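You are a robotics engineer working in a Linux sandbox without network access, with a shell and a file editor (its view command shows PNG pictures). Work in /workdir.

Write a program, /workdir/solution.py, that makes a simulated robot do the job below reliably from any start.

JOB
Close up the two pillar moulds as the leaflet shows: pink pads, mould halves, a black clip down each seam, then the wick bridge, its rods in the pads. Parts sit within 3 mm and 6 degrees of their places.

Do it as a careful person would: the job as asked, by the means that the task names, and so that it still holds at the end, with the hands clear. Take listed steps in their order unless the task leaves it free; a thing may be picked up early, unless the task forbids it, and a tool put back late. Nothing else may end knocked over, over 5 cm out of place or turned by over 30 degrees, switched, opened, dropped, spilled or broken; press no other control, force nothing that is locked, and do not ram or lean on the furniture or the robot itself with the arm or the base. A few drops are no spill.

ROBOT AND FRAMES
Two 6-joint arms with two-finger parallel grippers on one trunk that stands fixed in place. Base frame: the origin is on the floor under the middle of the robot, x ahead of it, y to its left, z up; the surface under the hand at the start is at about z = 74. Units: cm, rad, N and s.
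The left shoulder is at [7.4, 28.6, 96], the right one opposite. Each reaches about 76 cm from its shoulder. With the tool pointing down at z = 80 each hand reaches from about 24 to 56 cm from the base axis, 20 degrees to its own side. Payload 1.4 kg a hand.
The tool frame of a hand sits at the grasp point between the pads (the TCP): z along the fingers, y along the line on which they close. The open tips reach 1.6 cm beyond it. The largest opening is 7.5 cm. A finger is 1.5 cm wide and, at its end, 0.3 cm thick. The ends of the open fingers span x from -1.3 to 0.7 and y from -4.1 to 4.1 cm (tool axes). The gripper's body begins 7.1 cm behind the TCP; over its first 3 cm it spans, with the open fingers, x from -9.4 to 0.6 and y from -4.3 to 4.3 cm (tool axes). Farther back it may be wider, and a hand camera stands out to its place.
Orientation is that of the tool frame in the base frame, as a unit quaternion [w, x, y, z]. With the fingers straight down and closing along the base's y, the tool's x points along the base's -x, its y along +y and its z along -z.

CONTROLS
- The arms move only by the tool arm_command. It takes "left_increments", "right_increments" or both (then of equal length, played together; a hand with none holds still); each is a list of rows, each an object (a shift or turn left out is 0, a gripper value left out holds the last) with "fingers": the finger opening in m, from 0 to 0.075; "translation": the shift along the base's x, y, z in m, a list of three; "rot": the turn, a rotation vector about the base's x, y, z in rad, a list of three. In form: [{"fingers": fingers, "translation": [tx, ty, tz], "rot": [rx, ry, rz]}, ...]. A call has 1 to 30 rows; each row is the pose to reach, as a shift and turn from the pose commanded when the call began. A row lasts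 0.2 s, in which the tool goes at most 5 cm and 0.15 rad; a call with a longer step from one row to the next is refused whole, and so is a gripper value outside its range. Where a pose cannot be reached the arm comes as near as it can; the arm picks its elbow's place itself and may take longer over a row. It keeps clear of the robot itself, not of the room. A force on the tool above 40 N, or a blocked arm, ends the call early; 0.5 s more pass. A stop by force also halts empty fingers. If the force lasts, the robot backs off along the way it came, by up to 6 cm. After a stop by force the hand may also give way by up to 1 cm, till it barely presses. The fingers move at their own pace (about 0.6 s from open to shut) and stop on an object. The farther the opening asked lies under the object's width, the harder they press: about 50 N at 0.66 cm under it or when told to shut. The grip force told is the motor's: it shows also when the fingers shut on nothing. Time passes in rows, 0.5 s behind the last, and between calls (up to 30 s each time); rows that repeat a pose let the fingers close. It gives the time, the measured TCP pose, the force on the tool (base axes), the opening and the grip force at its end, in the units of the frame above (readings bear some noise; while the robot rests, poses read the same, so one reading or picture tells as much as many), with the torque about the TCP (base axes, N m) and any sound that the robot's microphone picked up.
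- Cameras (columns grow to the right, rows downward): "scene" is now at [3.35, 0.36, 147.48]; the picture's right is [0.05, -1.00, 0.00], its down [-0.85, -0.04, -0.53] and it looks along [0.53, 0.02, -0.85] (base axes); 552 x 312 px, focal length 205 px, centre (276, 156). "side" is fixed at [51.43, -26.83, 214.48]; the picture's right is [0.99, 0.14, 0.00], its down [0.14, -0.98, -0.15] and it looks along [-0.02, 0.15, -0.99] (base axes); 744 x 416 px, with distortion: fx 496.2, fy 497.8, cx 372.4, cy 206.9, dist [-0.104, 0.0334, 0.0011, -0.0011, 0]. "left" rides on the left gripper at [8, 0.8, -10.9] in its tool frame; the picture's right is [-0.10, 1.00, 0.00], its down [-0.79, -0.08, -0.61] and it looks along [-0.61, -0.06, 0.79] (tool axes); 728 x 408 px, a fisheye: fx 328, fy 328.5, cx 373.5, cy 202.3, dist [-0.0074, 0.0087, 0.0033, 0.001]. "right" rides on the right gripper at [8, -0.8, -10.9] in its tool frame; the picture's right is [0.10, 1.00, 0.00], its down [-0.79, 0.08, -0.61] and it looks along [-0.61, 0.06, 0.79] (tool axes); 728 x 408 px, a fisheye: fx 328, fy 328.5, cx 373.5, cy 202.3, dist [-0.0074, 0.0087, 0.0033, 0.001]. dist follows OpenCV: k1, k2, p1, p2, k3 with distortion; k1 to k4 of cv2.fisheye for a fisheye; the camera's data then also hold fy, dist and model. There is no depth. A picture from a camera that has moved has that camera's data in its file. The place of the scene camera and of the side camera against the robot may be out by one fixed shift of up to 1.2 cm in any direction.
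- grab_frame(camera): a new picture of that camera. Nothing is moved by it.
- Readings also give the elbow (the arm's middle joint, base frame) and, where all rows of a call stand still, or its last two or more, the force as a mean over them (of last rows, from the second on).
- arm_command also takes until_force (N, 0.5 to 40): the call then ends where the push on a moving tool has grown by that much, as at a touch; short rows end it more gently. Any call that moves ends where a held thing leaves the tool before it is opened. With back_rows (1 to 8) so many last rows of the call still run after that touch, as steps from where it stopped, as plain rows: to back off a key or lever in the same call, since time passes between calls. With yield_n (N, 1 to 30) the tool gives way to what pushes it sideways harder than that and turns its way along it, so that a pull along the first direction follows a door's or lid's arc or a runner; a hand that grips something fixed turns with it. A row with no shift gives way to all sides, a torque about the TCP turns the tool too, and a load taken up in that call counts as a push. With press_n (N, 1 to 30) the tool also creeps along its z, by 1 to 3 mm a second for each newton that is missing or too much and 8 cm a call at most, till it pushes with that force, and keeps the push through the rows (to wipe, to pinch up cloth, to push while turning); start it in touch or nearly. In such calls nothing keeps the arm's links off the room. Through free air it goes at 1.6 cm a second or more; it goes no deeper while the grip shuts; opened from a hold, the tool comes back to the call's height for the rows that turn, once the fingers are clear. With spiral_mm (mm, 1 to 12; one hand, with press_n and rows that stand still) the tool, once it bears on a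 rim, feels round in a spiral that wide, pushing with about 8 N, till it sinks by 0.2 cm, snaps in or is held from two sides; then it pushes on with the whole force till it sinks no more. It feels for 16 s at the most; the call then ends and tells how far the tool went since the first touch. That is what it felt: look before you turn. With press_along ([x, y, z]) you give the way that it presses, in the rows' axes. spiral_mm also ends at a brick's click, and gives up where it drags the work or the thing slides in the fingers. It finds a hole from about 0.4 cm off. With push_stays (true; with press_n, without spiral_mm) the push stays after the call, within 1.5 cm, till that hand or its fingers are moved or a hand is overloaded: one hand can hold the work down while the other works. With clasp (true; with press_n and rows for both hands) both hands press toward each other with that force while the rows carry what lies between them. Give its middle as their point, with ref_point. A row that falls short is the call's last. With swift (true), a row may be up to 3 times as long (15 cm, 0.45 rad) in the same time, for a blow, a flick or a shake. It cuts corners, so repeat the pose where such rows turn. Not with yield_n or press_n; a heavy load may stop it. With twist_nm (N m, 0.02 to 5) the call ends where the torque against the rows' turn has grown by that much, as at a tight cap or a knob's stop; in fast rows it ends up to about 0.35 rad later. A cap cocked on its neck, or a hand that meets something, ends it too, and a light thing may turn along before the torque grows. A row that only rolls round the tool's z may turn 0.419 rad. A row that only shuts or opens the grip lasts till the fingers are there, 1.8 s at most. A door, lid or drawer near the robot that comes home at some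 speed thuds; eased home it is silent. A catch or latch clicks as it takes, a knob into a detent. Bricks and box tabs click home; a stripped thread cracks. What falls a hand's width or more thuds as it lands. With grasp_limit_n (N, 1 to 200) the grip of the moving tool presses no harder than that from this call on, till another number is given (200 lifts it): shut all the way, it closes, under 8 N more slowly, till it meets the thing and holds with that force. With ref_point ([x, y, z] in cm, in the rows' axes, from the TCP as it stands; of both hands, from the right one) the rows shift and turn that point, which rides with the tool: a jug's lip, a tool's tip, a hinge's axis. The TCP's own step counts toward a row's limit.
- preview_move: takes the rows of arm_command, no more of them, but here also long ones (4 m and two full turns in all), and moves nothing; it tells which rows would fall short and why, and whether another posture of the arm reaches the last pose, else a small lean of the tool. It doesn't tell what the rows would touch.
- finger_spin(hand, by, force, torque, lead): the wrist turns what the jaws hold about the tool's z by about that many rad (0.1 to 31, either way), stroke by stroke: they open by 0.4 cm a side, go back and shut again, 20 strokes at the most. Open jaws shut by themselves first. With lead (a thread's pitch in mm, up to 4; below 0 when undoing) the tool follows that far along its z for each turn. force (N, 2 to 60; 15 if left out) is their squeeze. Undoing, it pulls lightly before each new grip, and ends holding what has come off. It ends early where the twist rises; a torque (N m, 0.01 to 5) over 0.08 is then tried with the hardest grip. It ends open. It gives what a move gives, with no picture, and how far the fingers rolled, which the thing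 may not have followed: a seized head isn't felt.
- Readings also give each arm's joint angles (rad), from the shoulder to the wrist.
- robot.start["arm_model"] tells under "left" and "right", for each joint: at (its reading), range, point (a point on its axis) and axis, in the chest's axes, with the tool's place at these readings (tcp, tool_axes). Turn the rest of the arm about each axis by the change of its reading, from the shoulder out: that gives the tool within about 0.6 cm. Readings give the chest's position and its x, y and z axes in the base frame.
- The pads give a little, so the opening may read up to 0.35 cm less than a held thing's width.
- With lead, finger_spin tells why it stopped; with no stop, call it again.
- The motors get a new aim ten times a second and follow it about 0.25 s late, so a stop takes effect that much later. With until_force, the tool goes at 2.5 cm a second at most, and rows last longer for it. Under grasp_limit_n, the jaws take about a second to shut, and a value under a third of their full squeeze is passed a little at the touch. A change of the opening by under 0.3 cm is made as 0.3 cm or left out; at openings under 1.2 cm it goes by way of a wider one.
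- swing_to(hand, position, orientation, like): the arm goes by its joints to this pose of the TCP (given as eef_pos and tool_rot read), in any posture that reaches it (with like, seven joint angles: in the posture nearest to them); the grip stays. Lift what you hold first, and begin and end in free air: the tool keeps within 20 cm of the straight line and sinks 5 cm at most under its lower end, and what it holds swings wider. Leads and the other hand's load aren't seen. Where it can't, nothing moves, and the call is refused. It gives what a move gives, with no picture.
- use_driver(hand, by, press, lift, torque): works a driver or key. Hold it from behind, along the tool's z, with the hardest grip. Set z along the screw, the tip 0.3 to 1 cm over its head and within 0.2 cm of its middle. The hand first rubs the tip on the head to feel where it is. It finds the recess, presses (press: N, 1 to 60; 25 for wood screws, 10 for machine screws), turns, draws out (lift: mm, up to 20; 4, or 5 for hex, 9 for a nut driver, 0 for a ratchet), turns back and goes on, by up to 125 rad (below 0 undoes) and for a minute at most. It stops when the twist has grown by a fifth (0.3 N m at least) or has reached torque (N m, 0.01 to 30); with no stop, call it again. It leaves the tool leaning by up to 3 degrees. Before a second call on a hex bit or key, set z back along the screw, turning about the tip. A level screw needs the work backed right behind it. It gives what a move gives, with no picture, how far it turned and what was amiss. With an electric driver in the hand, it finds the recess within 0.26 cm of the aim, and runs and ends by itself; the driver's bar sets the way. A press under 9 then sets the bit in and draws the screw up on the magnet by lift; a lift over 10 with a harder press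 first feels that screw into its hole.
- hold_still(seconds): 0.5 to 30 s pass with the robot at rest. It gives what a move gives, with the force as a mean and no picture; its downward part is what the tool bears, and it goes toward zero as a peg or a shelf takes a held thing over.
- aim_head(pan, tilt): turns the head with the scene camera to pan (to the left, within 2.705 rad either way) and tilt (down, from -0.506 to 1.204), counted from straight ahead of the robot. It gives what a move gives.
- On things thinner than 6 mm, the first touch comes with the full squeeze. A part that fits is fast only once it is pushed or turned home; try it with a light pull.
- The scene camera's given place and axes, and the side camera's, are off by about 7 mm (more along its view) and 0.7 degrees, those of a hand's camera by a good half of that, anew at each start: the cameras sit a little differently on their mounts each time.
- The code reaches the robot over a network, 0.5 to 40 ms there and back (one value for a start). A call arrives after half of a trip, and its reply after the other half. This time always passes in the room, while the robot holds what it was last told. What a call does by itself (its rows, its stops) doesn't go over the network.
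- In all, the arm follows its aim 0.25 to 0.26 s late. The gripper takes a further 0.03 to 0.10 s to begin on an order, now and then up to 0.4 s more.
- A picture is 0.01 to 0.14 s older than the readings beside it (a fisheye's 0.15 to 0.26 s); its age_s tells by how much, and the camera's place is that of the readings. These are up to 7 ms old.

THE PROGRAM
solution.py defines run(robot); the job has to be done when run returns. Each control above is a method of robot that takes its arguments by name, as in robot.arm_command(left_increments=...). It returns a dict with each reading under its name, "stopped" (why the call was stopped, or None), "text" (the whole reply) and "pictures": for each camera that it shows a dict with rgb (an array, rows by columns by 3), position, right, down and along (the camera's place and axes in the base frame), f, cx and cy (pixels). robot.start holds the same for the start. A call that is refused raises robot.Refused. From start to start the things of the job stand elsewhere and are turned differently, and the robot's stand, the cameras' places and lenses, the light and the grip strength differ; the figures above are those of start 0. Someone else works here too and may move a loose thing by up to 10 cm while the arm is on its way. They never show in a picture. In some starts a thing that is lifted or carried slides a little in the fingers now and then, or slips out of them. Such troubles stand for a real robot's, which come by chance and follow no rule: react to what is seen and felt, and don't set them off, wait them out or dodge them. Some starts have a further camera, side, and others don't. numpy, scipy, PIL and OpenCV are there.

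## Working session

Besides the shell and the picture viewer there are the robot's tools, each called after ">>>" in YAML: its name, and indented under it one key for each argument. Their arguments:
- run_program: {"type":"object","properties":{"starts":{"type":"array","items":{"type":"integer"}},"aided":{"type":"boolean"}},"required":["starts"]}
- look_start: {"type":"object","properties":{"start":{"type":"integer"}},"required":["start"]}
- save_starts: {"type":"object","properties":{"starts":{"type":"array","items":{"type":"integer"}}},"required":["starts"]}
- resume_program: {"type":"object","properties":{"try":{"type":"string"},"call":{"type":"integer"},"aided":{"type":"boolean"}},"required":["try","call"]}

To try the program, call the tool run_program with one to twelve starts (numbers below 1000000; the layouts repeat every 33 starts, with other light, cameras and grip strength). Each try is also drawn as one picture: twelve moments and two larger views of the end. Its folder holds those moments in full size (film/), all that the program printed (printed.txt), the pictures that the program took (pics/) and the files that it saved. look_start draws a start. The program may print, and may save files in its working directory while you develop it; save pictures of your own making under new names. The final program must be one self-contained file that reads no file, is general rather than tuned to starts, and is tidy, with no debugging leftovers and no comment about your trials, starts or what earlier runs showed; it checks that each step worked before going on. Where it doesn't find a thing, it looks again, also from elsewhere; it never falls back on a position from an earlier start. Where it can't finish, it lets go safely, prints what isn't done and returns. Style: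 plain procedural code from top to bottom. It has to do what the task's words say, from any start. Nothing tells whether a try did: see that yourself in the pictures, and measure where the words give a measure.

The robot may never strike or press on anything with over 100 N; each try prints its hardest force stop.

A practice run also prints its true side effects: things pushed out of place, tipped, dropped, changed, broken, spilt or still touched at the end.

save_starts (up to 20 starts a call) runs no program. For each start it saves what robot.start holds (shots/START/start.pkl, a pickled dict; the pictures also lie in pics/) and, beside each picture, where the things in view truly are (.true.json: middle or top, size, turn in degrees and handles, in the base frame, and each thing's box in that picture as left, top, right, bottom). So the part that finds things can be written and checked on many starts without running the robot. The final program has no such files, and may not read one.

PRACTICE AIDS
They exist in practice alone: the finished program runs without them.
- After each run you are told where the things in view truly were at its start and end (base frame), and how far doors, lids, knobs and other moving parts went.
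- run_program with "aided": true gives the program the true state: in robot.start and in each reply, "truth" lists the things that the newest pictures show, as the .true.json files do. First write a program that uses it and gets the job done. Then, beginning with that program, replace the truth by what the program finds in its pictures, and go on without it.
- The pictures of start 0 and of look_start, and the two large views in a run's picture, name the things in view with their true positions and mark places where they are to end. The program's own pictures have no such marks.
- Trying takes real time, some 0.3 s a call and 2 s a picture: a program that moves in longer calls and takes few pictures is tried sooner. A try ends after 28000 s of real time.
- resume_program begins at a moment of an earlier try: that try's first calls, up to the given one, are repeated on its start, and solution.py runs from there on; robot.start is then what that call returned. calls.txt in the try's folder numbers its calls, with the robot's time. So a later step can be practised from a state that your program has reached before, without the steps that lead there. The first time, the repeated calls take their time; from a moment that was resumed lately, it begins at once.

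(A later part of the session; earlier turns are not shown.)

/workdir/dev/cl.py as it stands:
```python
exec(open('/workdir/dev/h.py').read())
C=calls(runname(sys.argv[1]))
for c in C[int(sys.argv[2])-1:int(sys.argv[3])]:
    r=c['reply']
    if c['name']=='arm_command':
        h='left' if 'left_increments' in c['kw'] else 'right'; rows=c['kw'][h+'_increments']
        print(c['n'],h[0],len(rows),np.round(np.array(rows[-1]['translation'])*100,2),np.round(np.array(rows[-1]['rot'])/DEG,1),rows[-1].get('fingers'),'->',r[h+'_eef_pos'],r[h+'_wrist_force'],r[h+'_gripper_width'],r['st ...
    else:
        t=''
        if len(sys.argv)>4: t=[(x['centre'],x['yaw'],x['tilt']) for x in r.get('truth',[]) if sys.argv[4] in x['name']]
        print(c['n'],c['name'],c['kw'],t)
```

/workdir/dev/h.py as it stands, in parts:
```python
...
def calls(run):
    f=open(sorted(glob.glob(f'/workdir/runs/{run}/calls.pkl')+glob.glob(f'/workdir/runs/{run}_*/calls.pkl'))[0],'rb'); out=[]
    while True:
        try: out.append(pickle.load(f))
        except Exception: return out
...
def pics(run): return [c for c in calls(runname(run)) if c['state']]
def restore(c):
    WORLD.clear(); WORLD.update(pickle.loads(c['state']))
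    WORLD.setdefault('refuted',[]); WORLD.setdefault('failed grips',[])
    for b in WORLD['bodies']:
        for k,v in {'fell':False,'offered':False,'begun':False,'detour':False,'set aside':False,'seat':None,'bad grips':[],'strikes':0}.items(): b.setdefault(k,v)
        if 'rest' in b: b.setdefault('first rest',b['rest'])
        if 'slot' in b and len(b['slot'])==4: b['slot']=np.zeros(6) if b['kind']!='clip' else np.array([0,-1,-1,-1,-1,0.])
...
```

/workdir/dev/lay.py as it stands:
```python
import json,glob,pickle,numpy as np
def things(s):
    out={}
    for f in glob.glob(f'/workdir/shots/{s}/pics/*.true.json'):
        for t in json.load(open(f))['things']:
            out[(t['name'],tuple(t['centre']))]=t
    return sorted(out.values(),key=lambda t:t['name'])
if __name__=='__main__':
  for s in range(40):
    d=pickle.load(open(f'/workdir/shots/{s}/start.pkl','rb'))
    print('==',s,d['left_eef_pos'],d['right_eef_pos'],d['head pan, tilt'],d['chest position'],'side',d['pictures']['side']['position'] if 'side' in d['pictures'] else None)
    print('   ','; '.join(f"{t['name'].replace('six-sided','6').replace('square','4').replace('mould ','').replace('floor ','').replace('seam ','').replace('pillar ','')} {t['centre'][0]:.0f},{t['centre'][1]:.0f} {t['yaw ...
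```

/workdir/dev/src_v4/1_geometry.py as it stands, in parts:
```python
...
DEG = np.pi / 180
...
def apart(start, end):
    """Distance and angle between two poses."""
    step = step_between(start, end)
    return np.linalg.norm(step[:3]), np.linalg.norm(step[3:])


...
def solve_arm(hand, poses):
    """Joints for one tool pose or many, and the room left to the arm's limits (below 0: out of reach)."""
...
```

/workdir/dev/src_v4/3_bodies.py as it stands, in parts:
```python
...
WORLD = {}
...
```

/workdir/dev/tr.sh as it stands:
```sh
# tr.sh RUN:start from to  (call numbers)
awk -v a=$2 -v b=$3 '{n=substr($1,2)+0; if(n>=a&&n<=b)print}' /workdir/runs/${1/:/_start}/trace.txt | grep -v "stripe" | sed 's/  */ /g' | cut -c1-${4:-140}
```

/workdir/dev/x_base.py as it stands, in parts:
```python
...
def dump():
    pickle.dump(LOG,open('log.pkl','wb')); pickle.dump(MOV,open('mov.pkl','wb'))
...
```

```bash
cd /workdir; export OMP_NUM_THREADS=1; cat > dev/t_short.py <<'E'
exec(open('/workdir/dev/h.py').read())
D=[]
for d in sorted(glob.glob(f'/workdir/runs/01[12]_*')):
    r=d.split('/')[-1]; P=pics(r)
    for i,c in enumerate(P):
        h=c['kw']['camera']
        if h=='scene': continue
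        restore(c); a=WORLD['arms'][h]; q,room=solve_arm(h,a['command']); q2=solve_arm(h,a['eye']['reading'])[0]
        D.append((r,c['n'],h,q,q2,WORLD['joints'][h],float(room),apart(a['command'],a['eye']['reading']),a['force']))
pickle.dump(D,open('/workdir/dev/short.pkl','wb'))
for r,n,h,q,q2,j,room,(d,an),F in D:
    if d>1.1 and abs(F[2])<3.5 and r[:3]=='012': print(r,n,h[0],q,(q2-q).round(2),round(room,2),round(d,1),F)
E
python dev/t_short.py | sed 's/  */ /g' | head -50; python - <<'E'
exec(open('/workdir/dev/h.py').read())
C=calls('012_start10'); print(C[431]['reply']['text'][:300]); C=calls('012_start1'); print(C[248]['reply']['text'][:300]);print(C[248]['reply']['right_joint angles'],C[250]['reply']['right_joint angles'])
print([j['range'] for j in pickle.load(open('/workdir/shots/0/start.pkl','rb'))['arm_model']['right']['joints']])
E
```

```text
012_start1 15 r [ 0.54 1.15 0.58 0.86 -0.07 0.01] [ 0. 0.02 -0. 0.01 0.01 0. ] 0.02 1.2 [ 0.5 1.3 -1.5]
012_start1 28 r [0.4 1.53 0.31 0.34 0.27 0.26] [ 0. -0.02 0.01 -0.02 0.01 0.01] -0.01 1.3 [ 0.7 -0.6 0. ]
012_start1 47 r [ 0.38 0.85 1.72 -0.32 0.55 0.4 ] [ 0.01 0.03 0.01 0.03 -0.01 0.01] 0.66 2.4 [-3.7 3.4 2. ]
012_start1 49 r [ 0.37 0.81 1.72 -0.33 0.54 0.38] [-0. 0.02 0. -0.02 -0.01 0.01] 0.66 1.2 [ 3.6 1.4 -2.3]
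012_start1 51 r [ 0.39 0.8 1.77 -0.31 0.54 0.42] [-0. 0.03 -0. -0.01 -0. 0.01] 0.7 1.2 [-0.1 -0.4 0. ]
012_start1 53 r [ 0.39 0.83 1.77 -0.34 0.54 0.42] [-0. 0.03 0. -0.01 0. 0.01] 0.7 1.2 [ 0.3 -0.1 0.7]
012_start1 55 r [ 0.39 0.82 1.77 -0.34 0.54 0.42] [-0. 0.03 0. -0.01 0. 0. ] 0.71 1.2 [-0.1 -0.6 0. ]
012_start1 63 r [ 0.39 0.82 1.76 -0.32 0.53 0.42] [-0. 0.02 0. -0.01 0. 0.01] 0.69 1.2 [ 0.4 -0.2 0.1]
012_start1 65 r [ 0.39 0.83 1.76 -0.33 0.54 0.42] [-0. 0.03 -0. -0.01 -0. 0.01] 0.7 1.2 [0.6 0.4 0.9]
012_start1 73 r [ 0.39 0.82 1.76 -0.31 0.54 0.43] [-0. 0.02 -0. -0.01 -0. 0.01] 0.7 1.1 [0.6 0.6 0. ]
012_start1 75 r [ 0.39 0.82 1.77 -0.34 0.54 0.42] [-0. 0.02 0. -0.01 0. 0.01] 0.71 1.2 [-0.3 0.5 0.6]
012_start1 77 r [ 0.39 0.83 1.77 -0.34 0.54 0.42] [-0. 0.03 0. -0.01 -0. 0.01] 0.71 1.3 [0.6 0. 0.2]
012_start1 86 r [ 0.39 0.78 1.78 -0.3 0.55 0.42] [-0.01 0.04 0. -0.03 -0. 0. ] 0.72 1.8 [ 1.3 1. -0.7]
012_start1 89 r [-0.1 0.22 2.3 0.62 -0. -1.91] [-0.01 0.03 0.02 -0.07 0.01 -0.01] 0.12 1.2 [1.3 1.5 0.6]
012_start1 91 r [-0.09 0.32 2.21 0.72 -0.1 -1.87] [-0. 0.03 0.02 -0.05 0.01 -0. ] 0.16 1.2 [0.3 0.9 0.4]
012_start1 93 r [-0.1 0.38 2.24 0.63 -0.1 -1.87] [-0.01 0.03 0.01 -0.05 0.01 -0. ] 0.17 1.1 [0.2 0.7 1.1]
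012_start1 96 r [-0.1 0.27 2.19 0.79 -0.1 -1.87] [-0.01 0.03 0.03 -0.06 0.01 -0. ] 0.17 1.6 [-0.2 0.8 -1.1]
012_start1 98 r [ 0.16 0.84 1.28 1.06 -0.12 -1.35] [-0.01 0.01 0.03 -0.04 0.01 -0.01] 0.33 1.2 [ 1. -0.9 0.6]
012_start1 100 r [ 0.17 0.85 1.29 1.05 -0.09 -1.34] [-0. 0.01 0.03 -0.05 0.01 0. ] 0.33 1.2 [ 1.3 1.7 -0.3]
012_start1 108 r [ 0.16 0.87 1.29 1.04 -0.1 -1.36] [-0. 0.01 0.03 -0.04 0.01 -0. ] 0.33 1.1 [1.1 0.8 0.7]
012_start1 114 r [ 0.16 0.84 1.28 1.07 -0.09 -1.35] [-0. 0.02 0.04 -0.05 0.01 0. ] 0.33 1.7 [ 1. 1.7 -0.3]
012_start1 126 r [ 0.18 1.45 0.41 0.19 -0.02 0.05] [-0. 0.02 0.01 -0.02 0.01 0. ] -0.0 1.3 [ 0.4 -0.2 -0.2]
012_start1 133 r [ 0.18 1.35 0.45 0.25 -0.02 0.04] [-0. 0.03 0.03 -0.01 0. 0. ] 0.0 3.2 [ 0.8 0.3 -1.4]
012_start1 136 r [ 0.06 -0.17 2.71 0.32 1.06 1.31] [-0.02 0.04 0.02 -0.08 -0.02 -0.02] 0.32 1.2 [0. 2.2 2.3]
012_start1 138 r [0.18 0.06 2.61 0.51 1.13 1.59] [-0.02 0.04 0.03 -0.09 -0. -0.03] 0.38 1.2 [-0.8 -0.5 0.7]
012_start1 143 r [ 0.16 -0.02 2.58 0.6 1.13 1.57] [-0.02 0.04 0.04 -0.1 0.01 -0.03] 0.38 1.4 [-0.3 0.2 -1. ]
012_start1 145 r [-0.38 0.55 1.51 1.18 0.45 1.74] [-0.01 0.01 0.03 -0.04 -0. -0.01] 0.3 1.2 [0.1 0.7 1. ]
012_start1 152 r [-0.35 0.58 1.47 1.26 0.46 1.82] [-0.01 0.03 0.02 -0.04 -0. -0. ] 0.21 1.7 [-0.4 0.1 -1.2]
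012_start1 156 r [0.24 0.98 0.81 0.97 0.2 0.48] [-0. -0. 0.05 -0.03 0. 0. ] 0.09 1.1 [-1.4 -0.2 0.1]
012_start1 169 r [0.24 0.95 0.85 0.97 0.2 0.51] [-0. 0.01 0.05 -0.05 0. -0. ] 0.11 1.8 [-0.3 0.2 -2. ]
012_start1 178 r [-0.16 1.05 0.72 0.95 -0.31 -0.42] [-0. 0.02 0.03 -0.03 0.01 -0. ] 0.06 2.0 [-1. 0.4 -0.8]
012_start1 182 r [ 0.03 0.47 1.73 0.41 -0.01 0.08] [ 0.01 0. -0.03 0. 0.01 0.01] 0.67 1.3 [0.5 0. 0.2]
012_start1 184 r [ 0.03 0.47 1.8 0.41 -0.01 0.07] [ 0.01 0. -0.03 -0.01 0.01 0.01] 0.74 1.3 [-0.9 0.4 -0.2]
012_start1 186 r [ 0.03 0.48 1.84 0.37 -0.01 0.08] [ 0.01 0. -0.04 0.01 0.01 0.01] 0.77 1.4 [-0.9 0.5 1. ]
012_start1 189 r [ 0.04 0.49 1.89 0.3 -0.01 0.08] [ 0. 0. -0.04 0.01 0.01 0. ] 0.81 1.5 [4.6 0.1 2.4]
012_start1 195 r [-0.5 0.12 2.09 0.87 -0.04 -0.13] [ 0.02 0. -0.03 0. 0. 0.03] 0.64 1.4 [ 2.2 -0.4 -0.1]
012_start1 197 r [-0.51 0.18 2.16 0.77 -0.04 -0.13] [ 0.02 -0.01 -0.03 0.01 0. 0.03] 0.74 1.4 [ 3.3 0.5 -0.3]
012_start1 199 r [-0.51 0.25 2.21 0.66 -0.05 -0.13] [ 0.02 -0.01 -0.03 0.01 0.01 0.03] 0.82 1.5 [0.8 0.2 0.5]
012_start1 204 r [-0.56 -0.03 2.28 0.85 0.07 1.57] [ 0.04 0.02 -0.06 0.04 0.03 0.04] 0.47 1.3 [-0.5 -2.1 0.8]
012_start1 206 r [-0.57 0.09 2.38 0.71 0.09 1.56] [ 0.05 0.01 -0.05 0.04 0.03 0.05] 0.48 1.3 [-0.3 0.1 0.6]
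012_start1 214 r [-0.57 -0.08 2.28 0.87 -0.39 -1.51] [ 0.01 0.01 -0.04 0.02 -0.02 0.01] 0.52 1.2 [1.2 0.1 1.5]
012_start1 216 r [-0.55 0.1 2.27 0.84 -0.41 -1.52] [ 0.01 0.01 -0.05 0.02 -0.02 0.02] 0.51 1.4 [1.2 0.4 1.1]
012_start1 218 r [-0.57 0.09 2.27 0.86 -0.41 -1.53] [ 0.01 0.02 -0.05 0.02 -0.02 0.01] 0.5 1.3 [0.2 0.6 0.9]
012_start1 220 r [-0.56 0.15 2.32 0.75 -0.42 -1.53] [ 0.01 0.01 -0.04 0.03 -0.02 0.01] 0.51 1.4 [0.2 0.2 1. ]
012_start1 231 r [ 0.25 1.11 0.67 1.1 -0.24 -0.45] [ 0. -0.04 0.04 -0.03 0.01 0.01] 0.05 1.2 [0.7 0.6 1.4]
012_start1 234 r [ 0.24 1.13 0.68 1.07 -0.24 -0.46] [ 0. -0.04 0.02 -0.01 0. 0.01] 0.05 1.4 [-2.2 -0.1 0.9]
012_start1 242 r [ 0.42 1. 0.82 1.05 -0.17 -0.35] [ 0. -0.03 0.01 -0.02 0.01 0. ] 0.09 1.4 [-0.2 0.7 0.2]
012_start1 393 r [ 0.2 0.96 1. 0.56 -0.43 -0.4 ] [-0. -0.02 0. -0.02 0.01 0. ] 0.17 1.2 [-1.4 -0.2 1.8]
012_start1 395 r [ 0.21 1.05 0.87 0.67 -0.4 -0.38] [-0.01 -0.04 0. -0.06 -0.01 -0. ] 0.11 3.1 [6.3 1.6 2.6]
012_start1 397 r [ 0.21 1.05 0.87 0.66 -0.4 -0.38] [-0.01 -0.04 0. -0.06 -0.01 0. ] 0.11 3.2 [-1.7 -0.9 2.3]
clock: 664.0
left_eef_pos: [49.66, 8.17, 92.2]
left_tool_rot: [0.107, 0.611, 0.779, -0.09]
left_wrist_force: [-1.1, 1.0, 0.6]
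left_torque: [0.08, 0.18, -0.02]
left_gripper_width: 1.5
left_grip_force: 55.0
left_joint angles: [0.456, 0.89, 0.0, 0.759, 1.318, 1.351, -0.855]
left_elbow: [26.19, 20.1, 11
clock: 393.4
left_eef_pos: [21.94, 46.65, 101.37]
left_tool_rot: [0.134, -0.387, 0.911, 0.056]
left_wrist_force: [-0.5, 0.0, 0.5]
left_torque: [0.02, 0.02, 0.04]
left_gripper_width: 7.51
left_grip_force: 0.0
left_joint angles: [-0.808, -0.25, 0.0, 1.899, 1.201, 1.567, -0.005]
left_elbow: [2.89, 26.7
[0.438, 1.119, 0.0, 0.325, 1.475, 2.021, 1.164] [0.478, 1.319, 0.0, 0.255, 1.438, 1.995, 1.216]Traceback (most recent call last):
  File "<stdin>", line 3, in <module>
KeyError: 'joints'
```

```bash
cd /workdir; export OMP_NUM_THREADS=1; grep -c resync runs/01[012]_*/trace.txt | grep -v ":0" | sed 's/runs.//; s/.trace.txt//' | xargs; python - <<'E' | sed 's/  */ /g'
exec(open('/workdir/dev/h.py').read())
D=pickle.load(open('/workdir/dev/short.pkl','rb'))
for r,n,h,q,q2,j,room,(d,an),F in D:
    if (r=='012_start10' and 412<n<450) or (r=='012_start16' and 340<n<350): print(r[9:],n,h[0],q,(q2-q).round(2),round(room,2),round(d,1),round(an/DEG,1),F)
E
python dev/cl.py 012:16 342 349; sh dev/tr.sh 012:16 338 349 | grep -v search
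```

```text
010_start19:4 010_start27:1 010_start8:1 010_start9:1 011_start10:5 011_start11:10 012_start1:5 012_start10:2 012_start15:6
10 414 l [0.33 0.35 1.79 0.77 0.2 0.76] [ 0.01 -0. -0.01 0.01 0.01 0.01] 0.72 0.3 0.4 [-0.5 0. 0.2]
10 416 l [0.33 0.36 1.8 0.76 0.2 0.76] [ 0. -0.01 -0.01 0.01 0. 0. ] 0.73 0.4 0.4 [ 0.4 -0.1 1.2]
10 418 l [0.33 0.4 1.86 0.66 0.21 0.76] [ 0. -0.01 -0. 0. 0. 0.01] 0.78 0.4 0.6 [-0.4 0.3 1.3]
10 421 l [0.33 0.34 1.76 0.81 0.21 0.76] [ 0. 0.01 0.01 -0.02 0. 0. ] 0.7 0.5 0.2 [ 0. -0.3 -1.7]
10 423 l [-0.44 0.89 0.5 1.39 0.22 0.87] [0. 0. 0. 0. 0. 0.] 0.01 0.0 0.0 [-7.7 3.9 -5.4]
10 425 l [-0.45 0.9 0.5 1.43 0.23 0.86] [ 0. 0.01 -0.01 -0.03 0.01 0.01] 0.01 1.0 2.2 [ 2.1 -1.2 -1.4]
10 427 l [-0.45 0.9 0.52 1.46 0.22 0.85] [ 0. -0.01 0.02 -0.04 0.01 0.02] 0.01 0.7 1.7 [ 1. 0.1 -1.6]
10 429 l [-0.46 0.94 0.46 1.51 0.21 0.85] [ 0.01 -0.06 0.12 -0.08 0.02 0.02] 0.0 0.4 1.9 [ 2.5 -0.7 -0.9]
10 431 l [-0.47 0.94 0.66 1.34 0.2 0.84] [ 0.01 -0.05 0.09 0.03 0.02 0.02] 0.05 2.2 3.4 [ 2. -0.5 0.9]
10 435 l [-0.46 0.9 0.48 1.48 0.22 0.86] [ 0.01 -0.08 0.12 -0.06 0.02 0.02] 0.01 0.9 1.3 [-6.4 2.7 -4.1]
10 437 l [-0.46 1.07 0.24 1.54 0.2 0.84] [ 0.01 -0.15 0.27 -0.15 0.02 0.02] -0.02 0.6 1.9 [-6.8 2.7 -4.5]
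10 439 l [-0.47 1.06 0.24 1.54 0.2 0.84] [ 0.01 -0.13 0.22 -0.14 0.02 0.02] -0.02 1.0 3.1 [-3.6 1.6 -2.7]
10 441 l [-0.47 0.98 0.41 1.53 0.2 0.84] [ 0.01 -0.08 0.14 -0.11 0.02 0.02] -0.02 1.0 3.7 [-4.6 1.9 -4.5]
10 443 l [-0.47 0.96 0.65 1.37 0.2 0.84] [ 0.01 -0.06 0.09 -0.01 0.02 0.02] 0.04 1.3 1.8 [ 3. -1.6 1. ]
10 445 l [-0.47 0.92 0.73 1.24 0.18 0.82] [ 0.01 -0.06 0.08 0.04 0.02 0.02] 0.06 2.3 3.3 [-0.7 1.1 -0.2]
10 447 l [-0.47 0.92 0.75 1.17 0.2 0.84] [ 0.01 -0.04 0.05 0.05 0.02 0.02] 0.07 2.2 3.4 [ 1.6 -1. -0.4]
10 449 l [-0.47 0.89 0.9 1.05 0.2 0.84] [ 0.01 -0.04 0.06 0.05 0.02 0.02] 0.13 2.2 3.6 [ 1.7 -0.3 0.4]
16 342 r [ 0.66 0.85 1.27 0.62 -0.01 -0.04] [ 0. 0.01 0. -0. 0. -0. ] 0.32 0.6 0.6 [-0.5 0. -0.4]
16 345 l [-0.54 1.01 0.88 1.16 -0.02 -1.27] [-0. -0. -0.01 0.01 0. -0. ] 0.12 0.6 0.6 [ 7.7 -4.2 1.2]
16 347 l [-0.53 1.3 0.46 1.45 -0.04 -1.27] [ 0. 0.02 -0.05 0.02 0. 0. ] 0.0 0.3 0.4 [ 3.3 -1.1 0.7]
342 grab_frame {'camera': 'right'} 
343 r 21 [-24.49 -48.    19.28] [  0.9   7.2 -85.8] None -> [22.3, -46.68, 101.45] [1.8, 0.0, -1.0] 3.45 None
344 l 20 [ 25.3  -45.69 -17.48] [-13.3   6.9  -4.4] 0.0388 -> [47.45, 0.54, 84.38] [7.7, -4.2, 1.2] 3.83 None
345 grab_frame {'camera': 'left'} 
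346 l 10 [-0.11  1.04 -3.47] [5.6 7.1 0.3] None -> [47.5, 1.81, 80.55] [3.3, -1.1, 0.7] 3.83 None
347 grab_frame {'camera': 'left'} 
348 l 10 [-2.11  0.83 -2.6 ] [ 3.6  5.7 -0.5] None -> [46.91, 1.68, 80.62] [0.2, 0.6, 6.6] 3.85 None
349 l 6 [ 1.77 -1.05  2.82] [-4.  -4.3  0.5] None -> [47.24, 1.43, 81.23] [-3.0, 1.5, 0.4] 3.83 None
[342 p137 t527] JOB six-sided mould's outer clip
[342 p137 t527] plan clip loose left tilt 4 extra 0.0 cost 0.96 direct 0.96 pick 0.0 seat 0.96 None
[347 p139 t540] miss [ 0. -0. 2.6] [-22.4 9.1 -25.6] [ 3.8 6. -0.5]
```

```bash
cd /workdir; export OMP_NUM_THREADS=1; grep -h resync runs/010_*/trace.txt runs/012_start10/trace.txt; python - <<'E' | sed 's/  */ /g'
exec(open('/workdir/dev/h.py').read())
import re
for r in ('010_start19','010_start27','010_start8','010_start9','012_start10'):
    C=calls(r)
    for l in open(f'/workdir/runs/{r}/trace.txt'):
        if 'resync' in l:
            c=C[int(l[1:].split()[0])-1]; h=list(c['kw'])[0].split('_')[0]; R=c['reply']; print(r,c['n'],h,R[h+'_eef_pos'],R[h+'_joint angles'],R[h+'_wrist_force'],R[h+'_torque'])
m=pickle.load(open('/workdir/shots/10/start.pkl','rb'))['arm_model']['left']; print(str(m)[:900])
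E
ls runs/012_start10/film | head -20
```

```text
[209 p83 t319] resync 1.435159070396968 0.05821911098932712
[257 p104 t397] resync 1.2683197442395806 0.05598301292385909
[336 p134 t530] resync 1.874755299685282 0.0804353416585298
[350 p140 t552] resync 1.9299802845530944 0.026858407051290504
[266 p111 t396] resync 7.995279250054746 0.09181905387016306
[17 p5 t35] resync 1.1321293575146847 0.2868801840267496
[303 p120 t497] resync 1.457550478558792 0.9969076851717503
[422 p169 t652] resync 2.114753685701468 0.08885682854283528
[460 p186 t705] resync 2.069600536463659 0.018918782352767397
010_start19 209 left [54.15, 6.01, 92.36] [0.335, 1.026, 0.0, 0.567, 1.405, 1.414, 1.775] [9.7, -3.3, 1.1] [-0.07, -0.23, -0.01]
010_start19 257 left [20.85, 46.77, 101.62] [-0.806, -0.272, 0.0, 1.906, 1.218, 1.625, 0.002] [1.4, 1.0, 1.8] [-0.02, 0.06, 0.01]
010_start19 336 left [55.9, 15.66, 92.55] [0.164, 0.977, 0.0, 0.628, 1.415, 1.475, 1.609] [-11.8, 2.0, -4.6] [-0.09, -0.51, 0.01]
010_start19 350 left [20.21, 47.07, 101.37] [-0.859, -0.279, 0.0, 1.92, 1.211, 1.58, -0.051] [0.6, 0.0, 0.0] [-0.01, 0.0, 0.05]
010_start27 266 right [53.05, 4.6, 89.08] [0.63, 1.014, 0.0, 0.723, 0.855, 1.548, -0.037] [-2.3, -2.0, 21.1] [-0.25, 0.47, 0.06]
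010_start8 17 left [21.59, 47.04, 102.24] [-0.878, -0.246, 0.0, 1.862, 1.236, 1.562, 0.213] [1.3, 0.4, 0.5] [0.02, -0.04, -0.04]
010_start9 303 left [22.09, 45.52, 102.38] [-1.068, -0.271, 0.0, 1.92, 1.283, 1.339, 0.716] [0.5, 0.1, 0.0] [0.06, -0.01, -0.03]
012_start10 422 left [52.62, 7.77, 99.11] [0.436, 0.895, 0.0, 0.492, 1.389, 1.347, -0.874] [-7.7, 3.9, -5.4] [-0.25, -0.5, -0.02]
012_start10 460 left [20.4, 47.7, 101.75] [-0.894, -0.26, 0.0, 1.892, 1.215, 1.538, -0.106] [1.3, 0.5, 0.8] [-0.01, -0.01, -0.05]
{'at': [0.31678, 0.28431, 0.0, 1.58371, 1.2692, 1.57481, 0.3166], 'range': [[-2.58309, 3.01942], [-1.53589, 2.05949], [0.0, 0.0], [0.03491, 3.05433], [-1.53589, 1.53589], [0.03491, 3.10669], [-2.05949, 2.05949]], 'point': [[6.0, 30.0, -4.09], [7.9, 29.37, 0.0], [7.9, 29.37, 0.0], [14.94, 27.07, 25.34], [38.87, 19.23, 23.9], [42.65, 17.99, 16.52], [38.92, 19.23, 12.97]], 'axis': [[0.0, 0.0, -1.0], [0.3114, 0.9503, 0.0], [0.0, 0.0, 0.0], [0.3114, 0.9503, 0.0], [0.3114, 0.9503, 0.0], [0.9503, -0.3114, 0.0043], [-0.0054, -0.0025, 1.0]], 'slides': [False, False, False, False, False, False, False], 'tcp': [34.59, 19.26, -0.15], 'tool_axes': [[-1.0, 0.0001, -0.0054], [0.0001, 1.0, 0.0025], [0.0054, 0.0025, -1.0]]}
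00_0s.png
01_35s.png
02_62s.png
03_97s.png
04_149s.png
05_189s.png
06_264s.png
07_332s.png
08_465s.png
09_644s.png
10_706s.png
11_749s.png
```

View /workdir/runs/012_start10/film.png

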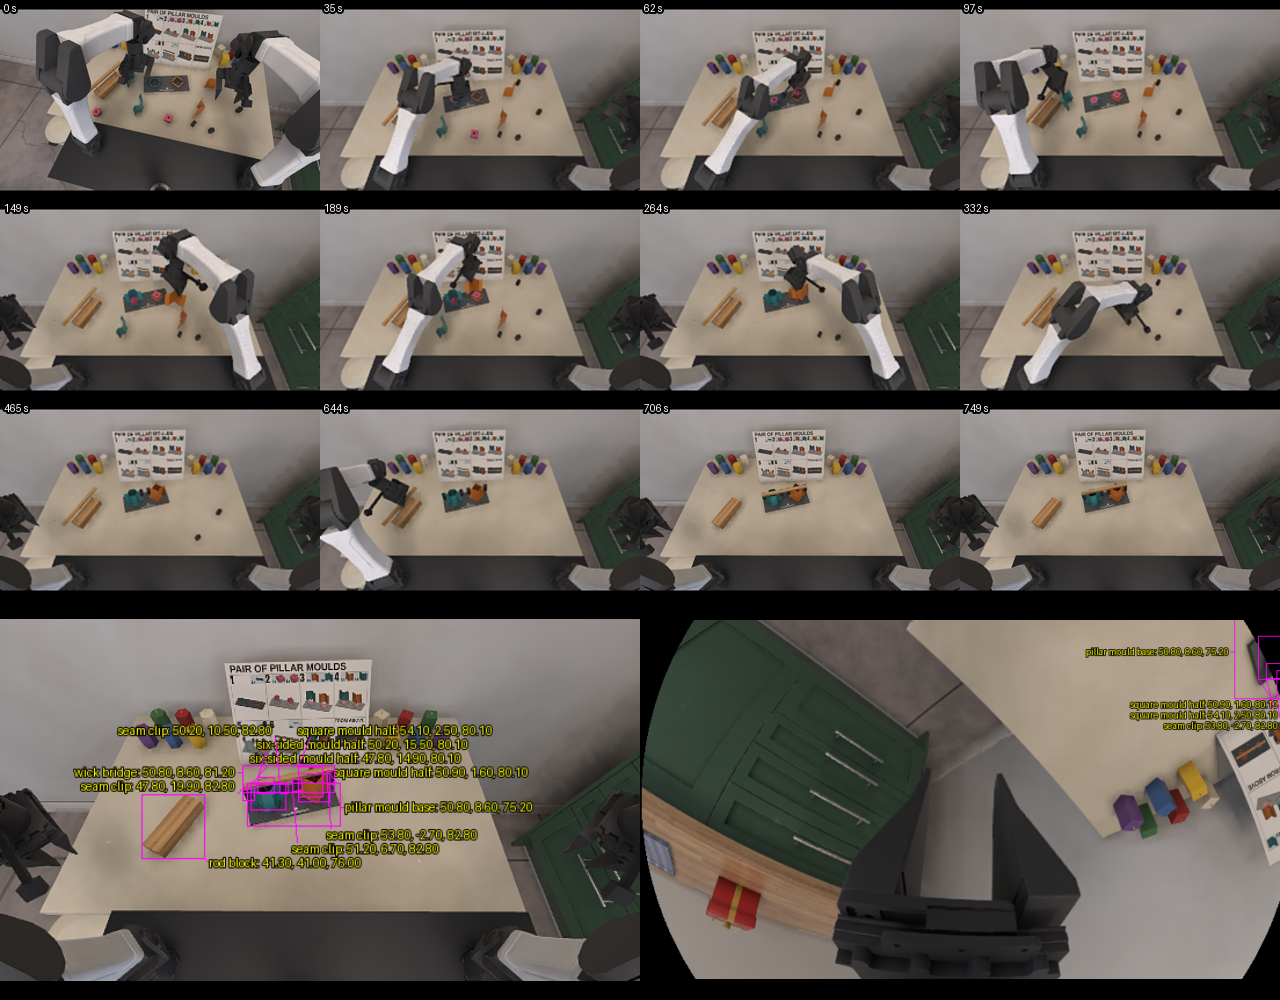

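```bash
cd /workdir; wc -l dev/src/*; cat dev/src/7_motion.py
```

```text
  119 dev/src/1_geometry.py
  158 dev/src/2_shapes.py
  101 dev/src/3_bodies.py
  266 dev/src/4_vision.py
  157 dev/src/5_search.py
  194 dev/src/6_track.py
  163 dev/src/7_motion.py
  244 dev/src/8_plan.py
  446 dev/src/9_job.py
 1848 total
# ---------------------------------------------------------------- moving the arms

PINCH = np.array([0.2, 0.0, 1.0])     # the middle of the fingers' hold, in tool axes
CARRY_LEVEL = TABLE + 13.5
PARKED = {hand: np.array([0.8 * side, -0.25, 1.9, 1.2, 0, 0]) for hand, side in SIDE.items()}
LEANS = np.array(sorted(np.arange(-30, 70, 0.25), key=abs)) * DEG
WIND_UP = np.array([0.012, -0.018, -0.016, 0.032, 0.028, 0.018])
# The outermost points of a shut gripper, the four of the fingertips first, each with its share of the opening.
GRIPPER_CORNERS = np.array([[x, side * y, z, side * share] for x, y, z, share in (
    (0.7, 0.2, 1.6, 0.5), (-0.3, 0.2, 1.6, 0.5), (-10.0, 4.7, -5.7, 0.15), (1.0, 4.7, -6.6, 0.2),
    (8.7, 2.2, -9.8, 0), (10.2, 2.2, -11.7, 0)) for side in (-1, 1)])


class Setback(Exception):
    """A step did not work; the part is to be looked for and tried again."""


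def note(reply):
    """Keep the readings of a reply."""
    for hand, arm in WORLD["arms"].items():
        turn = Rotation.from_quat(np.roll(reply[hand + "_tool_rot"], -1)).as_rotvec()
        arm["eye"]["reading"] = pose(reply[hand + "_eef_pos"], turn)
        arm["fingers"]["opening"] = max(reply[hand + "_gripper_width"], 0)
        arm["force"] = np.array(reply[hand + "_wrist_force"])
        WORLD["joints"][hand] = np.array(reply[hand + "_joint angles"])
    WORLD["joints"]["scene"] = np.array(reply["head pan, tilt"])


def finger_pose(hand):
    return place(WORLD["arms"][hand]["fingers"])


def held_by(hand):
    return next((thing for thing in things("held") if thing["parent"] is WORLD["arms"][hand]["fingers"]), None)


def as_read(hand, poses):
    """What the arm reads when its fingers truly have these poses."""
    arm = WORLD["arms"][hand]
    return poses @ inverse(arm["eye"]["T"] @ arm["fingers"]["T"])


def play(hand, commands, opening=None):
    """Command these poses, one a row."""
    arm = WORLD["arms"][hand]
    for first in range(0, len(commands), 22):
        chunk = commands[first:first + 22]
        steps = [step_between(arm["command"], T) for T in chunk]
        grip = {} if opening is None else {"fingers": float(opening) / 100}
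        rows = [{"translation": (step[:3] / 100).tolist(), "rot": step[3:].tolist(), **grip} for step in steps]
        reply = WORLD["robot"].arm_command(**{hand + "_increments": rows})
        note(reply)
        arm["command"] = arm["eye"]["reading"] if reply["stopped"] else chunk[-1]
        if reply["stopped"]:
            raise Setback(reply["stopped"])


def rows_along(hand, nodes, speed=4.0):
    """Rows that lead from the present command through these commands, beginning and ending gently."""
    nodes = [WORLD["arms"][hand]["command"]] + list(nodes)
    steps = np.array([step_between(a, b) for a, b in zip(nodes, nodes[1:])])
    lengths = np.maximum(np.linalg.norm(steps[:, :3], axis=1) / speed, np.linalg.norm(steps[:, 3:], axis=1) / 0.135)
    ends = np.r_[0, np.cumsum(lengths + 1e-6)]
    count = int(np.ceil(ends[-1])) + 2
    pace = np.minimum(np.minimum(np.arange(count), np.arange(count)[::-1]) + 1, 3)
    marks = np.interp(np.cumsum(pace) / pace.sum() * ends[-1], ends, np.arange(len(nodes))) - 1e-9
    return [nudged(nodes[int(mark)], steps[int(mark)] * (mark % 1)) for mark in marks]


def command_for(hand, goal):
    """The command that should take the fingers to a pose close by, the arm trailing it as it does now."""
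    return nudged(WORLD["arms"][hand]["command"], step_between(finger_pose(hand), goal))


def glide(hand, goal, speed=1.0):
    rows = rows_along(hand, [command_for(hand, goal)], speed)
    play(hand, rows + rows[-1:])


def ease_off(hand):
    """Stop pushing, and stay put."""
    play(hand, rows_along(hand, [WORLD["arms"][hand]["eye"]["reading"]], 1.0))


def steer(hand, goal):
    """Come down on a pose close by, every joint arriving from the same side each time, so that its slack repeats."""
    joints = solve_arm(hand, command_for(hand, within_reach(hand, goal)))[0]
    way = [tool_pose(hand, np.clip(joints + share * WIND_UP, JOINT_LOW, JOINT_HIGH)) for share in (1, 0.6, 0.3, 0.1, 0, 0)]
    play(hand, rows_along(hand, way[:1], 2.0) + way)
    lag = step_between(way[-1], WORLD["arms"][hand]["eye"]["reading"])[:3]
    if lag[2] > 1.5 or np.linalg.norm(lag) > 2.5:
        ease_off(hand)
        raise Setback("the hand meets something")


def set_fingers(hand, opening):
    play(hand, [WORLD["arms"][hand]["command"]] * 3, opening)


def corners_along(axis, poses, openings):
    """One coordinate of the gripper's corners, for each pose of the fingers."""
    rows = poses[..., axis, :]
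    return rows[..., :3] @ GRIPPER_CORNERS[:, :3].T + rows[..., 3:] + (rows[..., 1] * openings)[..., None] * GRIPPER_CORNERS[:, 3]


def lowest_point(hand, T):
    """The height of the lowest point of the gripper and its load, with the fingers at this pose."""
    thing, lowest = held_by(hand), corners_along(2, T, 7.5).min()
    return min(lowest, underside(thing["kind"], T @ thing["T"])) if thing else lowest


def within_reach(hand, T):
    """This pose of the fingers, leaned about the foot of their load no more than the arm needs."""
    thing = held_by(hand)
    pivot = apply(T, thing["T"][:3, 3] if thing else PINCH)
    axis = unit(np.cross(apply(T, -WRIST_TO_TCP) - SHOULDER[hand], Z))
    leaned = np.tile(pose(pivot), (len(LEANS), 1, 1))
    leaned[:, :3, :3] = Rotation.from_rotvec(np.outer(LEANS, axis)).as_matrix()
    leaned = leaned @ pose(-pivot) @ T
    return leaned[np.minimum(solve_arm(hand, as_read(hand, leaned))[1], 0).argmax()]


def upward(T):
    """The way up from a pose. Close to the robot's stand it slants away from that."""
    return unit(Z + X * np.clip((STAND_FRONT + 4 - T[0, 3]) / 4, 0, 0.7))


def way_out(thing, T):
    """The direction in which open fingers at this pose leave a part: along a mould's wall, else up in their own plane."""
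    if thing["kind"].startswith("half"):
        return place(thing)[:3, 2]
    return unit(upward(T) - upward(T) @ T[:3, 1] * T[:3, 1] - abs(T[2, 1]) * 3 * T[:3, 2])


def way_up(hand, T):
    """Poses of the fingers from T straight up to where all is clear of the things on the table."""
    way, lift = [within_reach(hand, T)], 0
    while lowest_point(hand, way[-1]) < CARRY_LEVEL and lift < 25:
        lift += min(1.5, CARRY_LEVEL + 0.2 - lowest_point(hand, way[-1]))
        way.append(within_reach(hand, raised(T, lift)))
    return way


def travel(hand, goal, opening=None):
    """Take the fingers up, across and down to a pose."""
    arm = WORLD["arms"][hand]
    up, down = way_up(hand, finger_pose(hand)), way_up(hand, goal)[::-1]
    ends = np.clip(solve_arm(hand, as_read(hand, np.array([up[-1], down[0]])))[0], JOINT_LOW, JOINT_HIGH)
    error = inverse(as_read(hand, np.eye(4)))
    across = [way_up(hand, tool_pose(hand, joints) @ error)[-1] for joints in np.linspace(*ends, 14)[1:-1]]
    rows = rows_along(hand, as_read(hand, np.array(up[1:] + across + down)))
    play(hand, rows + rows[-1:], opening)
    distance, angle = apart(arm["command"], arm["eye"]["reading"])
    if distance > 1.8 or angle > 3 * DEG:
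        TRACE("resync", distance, angle)
        arm["command"] = arm["eye"]["reading"]


def park(hand):
    """Take an arm out of the other's way and out of the head's view."""
    goal = tool_pose(hand, PARKED[hand])
    if apart(WORLD["arms"][hand]["eye"]["reading"], goal)[0] > 4:
        travel(hand, goal @ inverse(as_read(hand, np.eye(4))))
```

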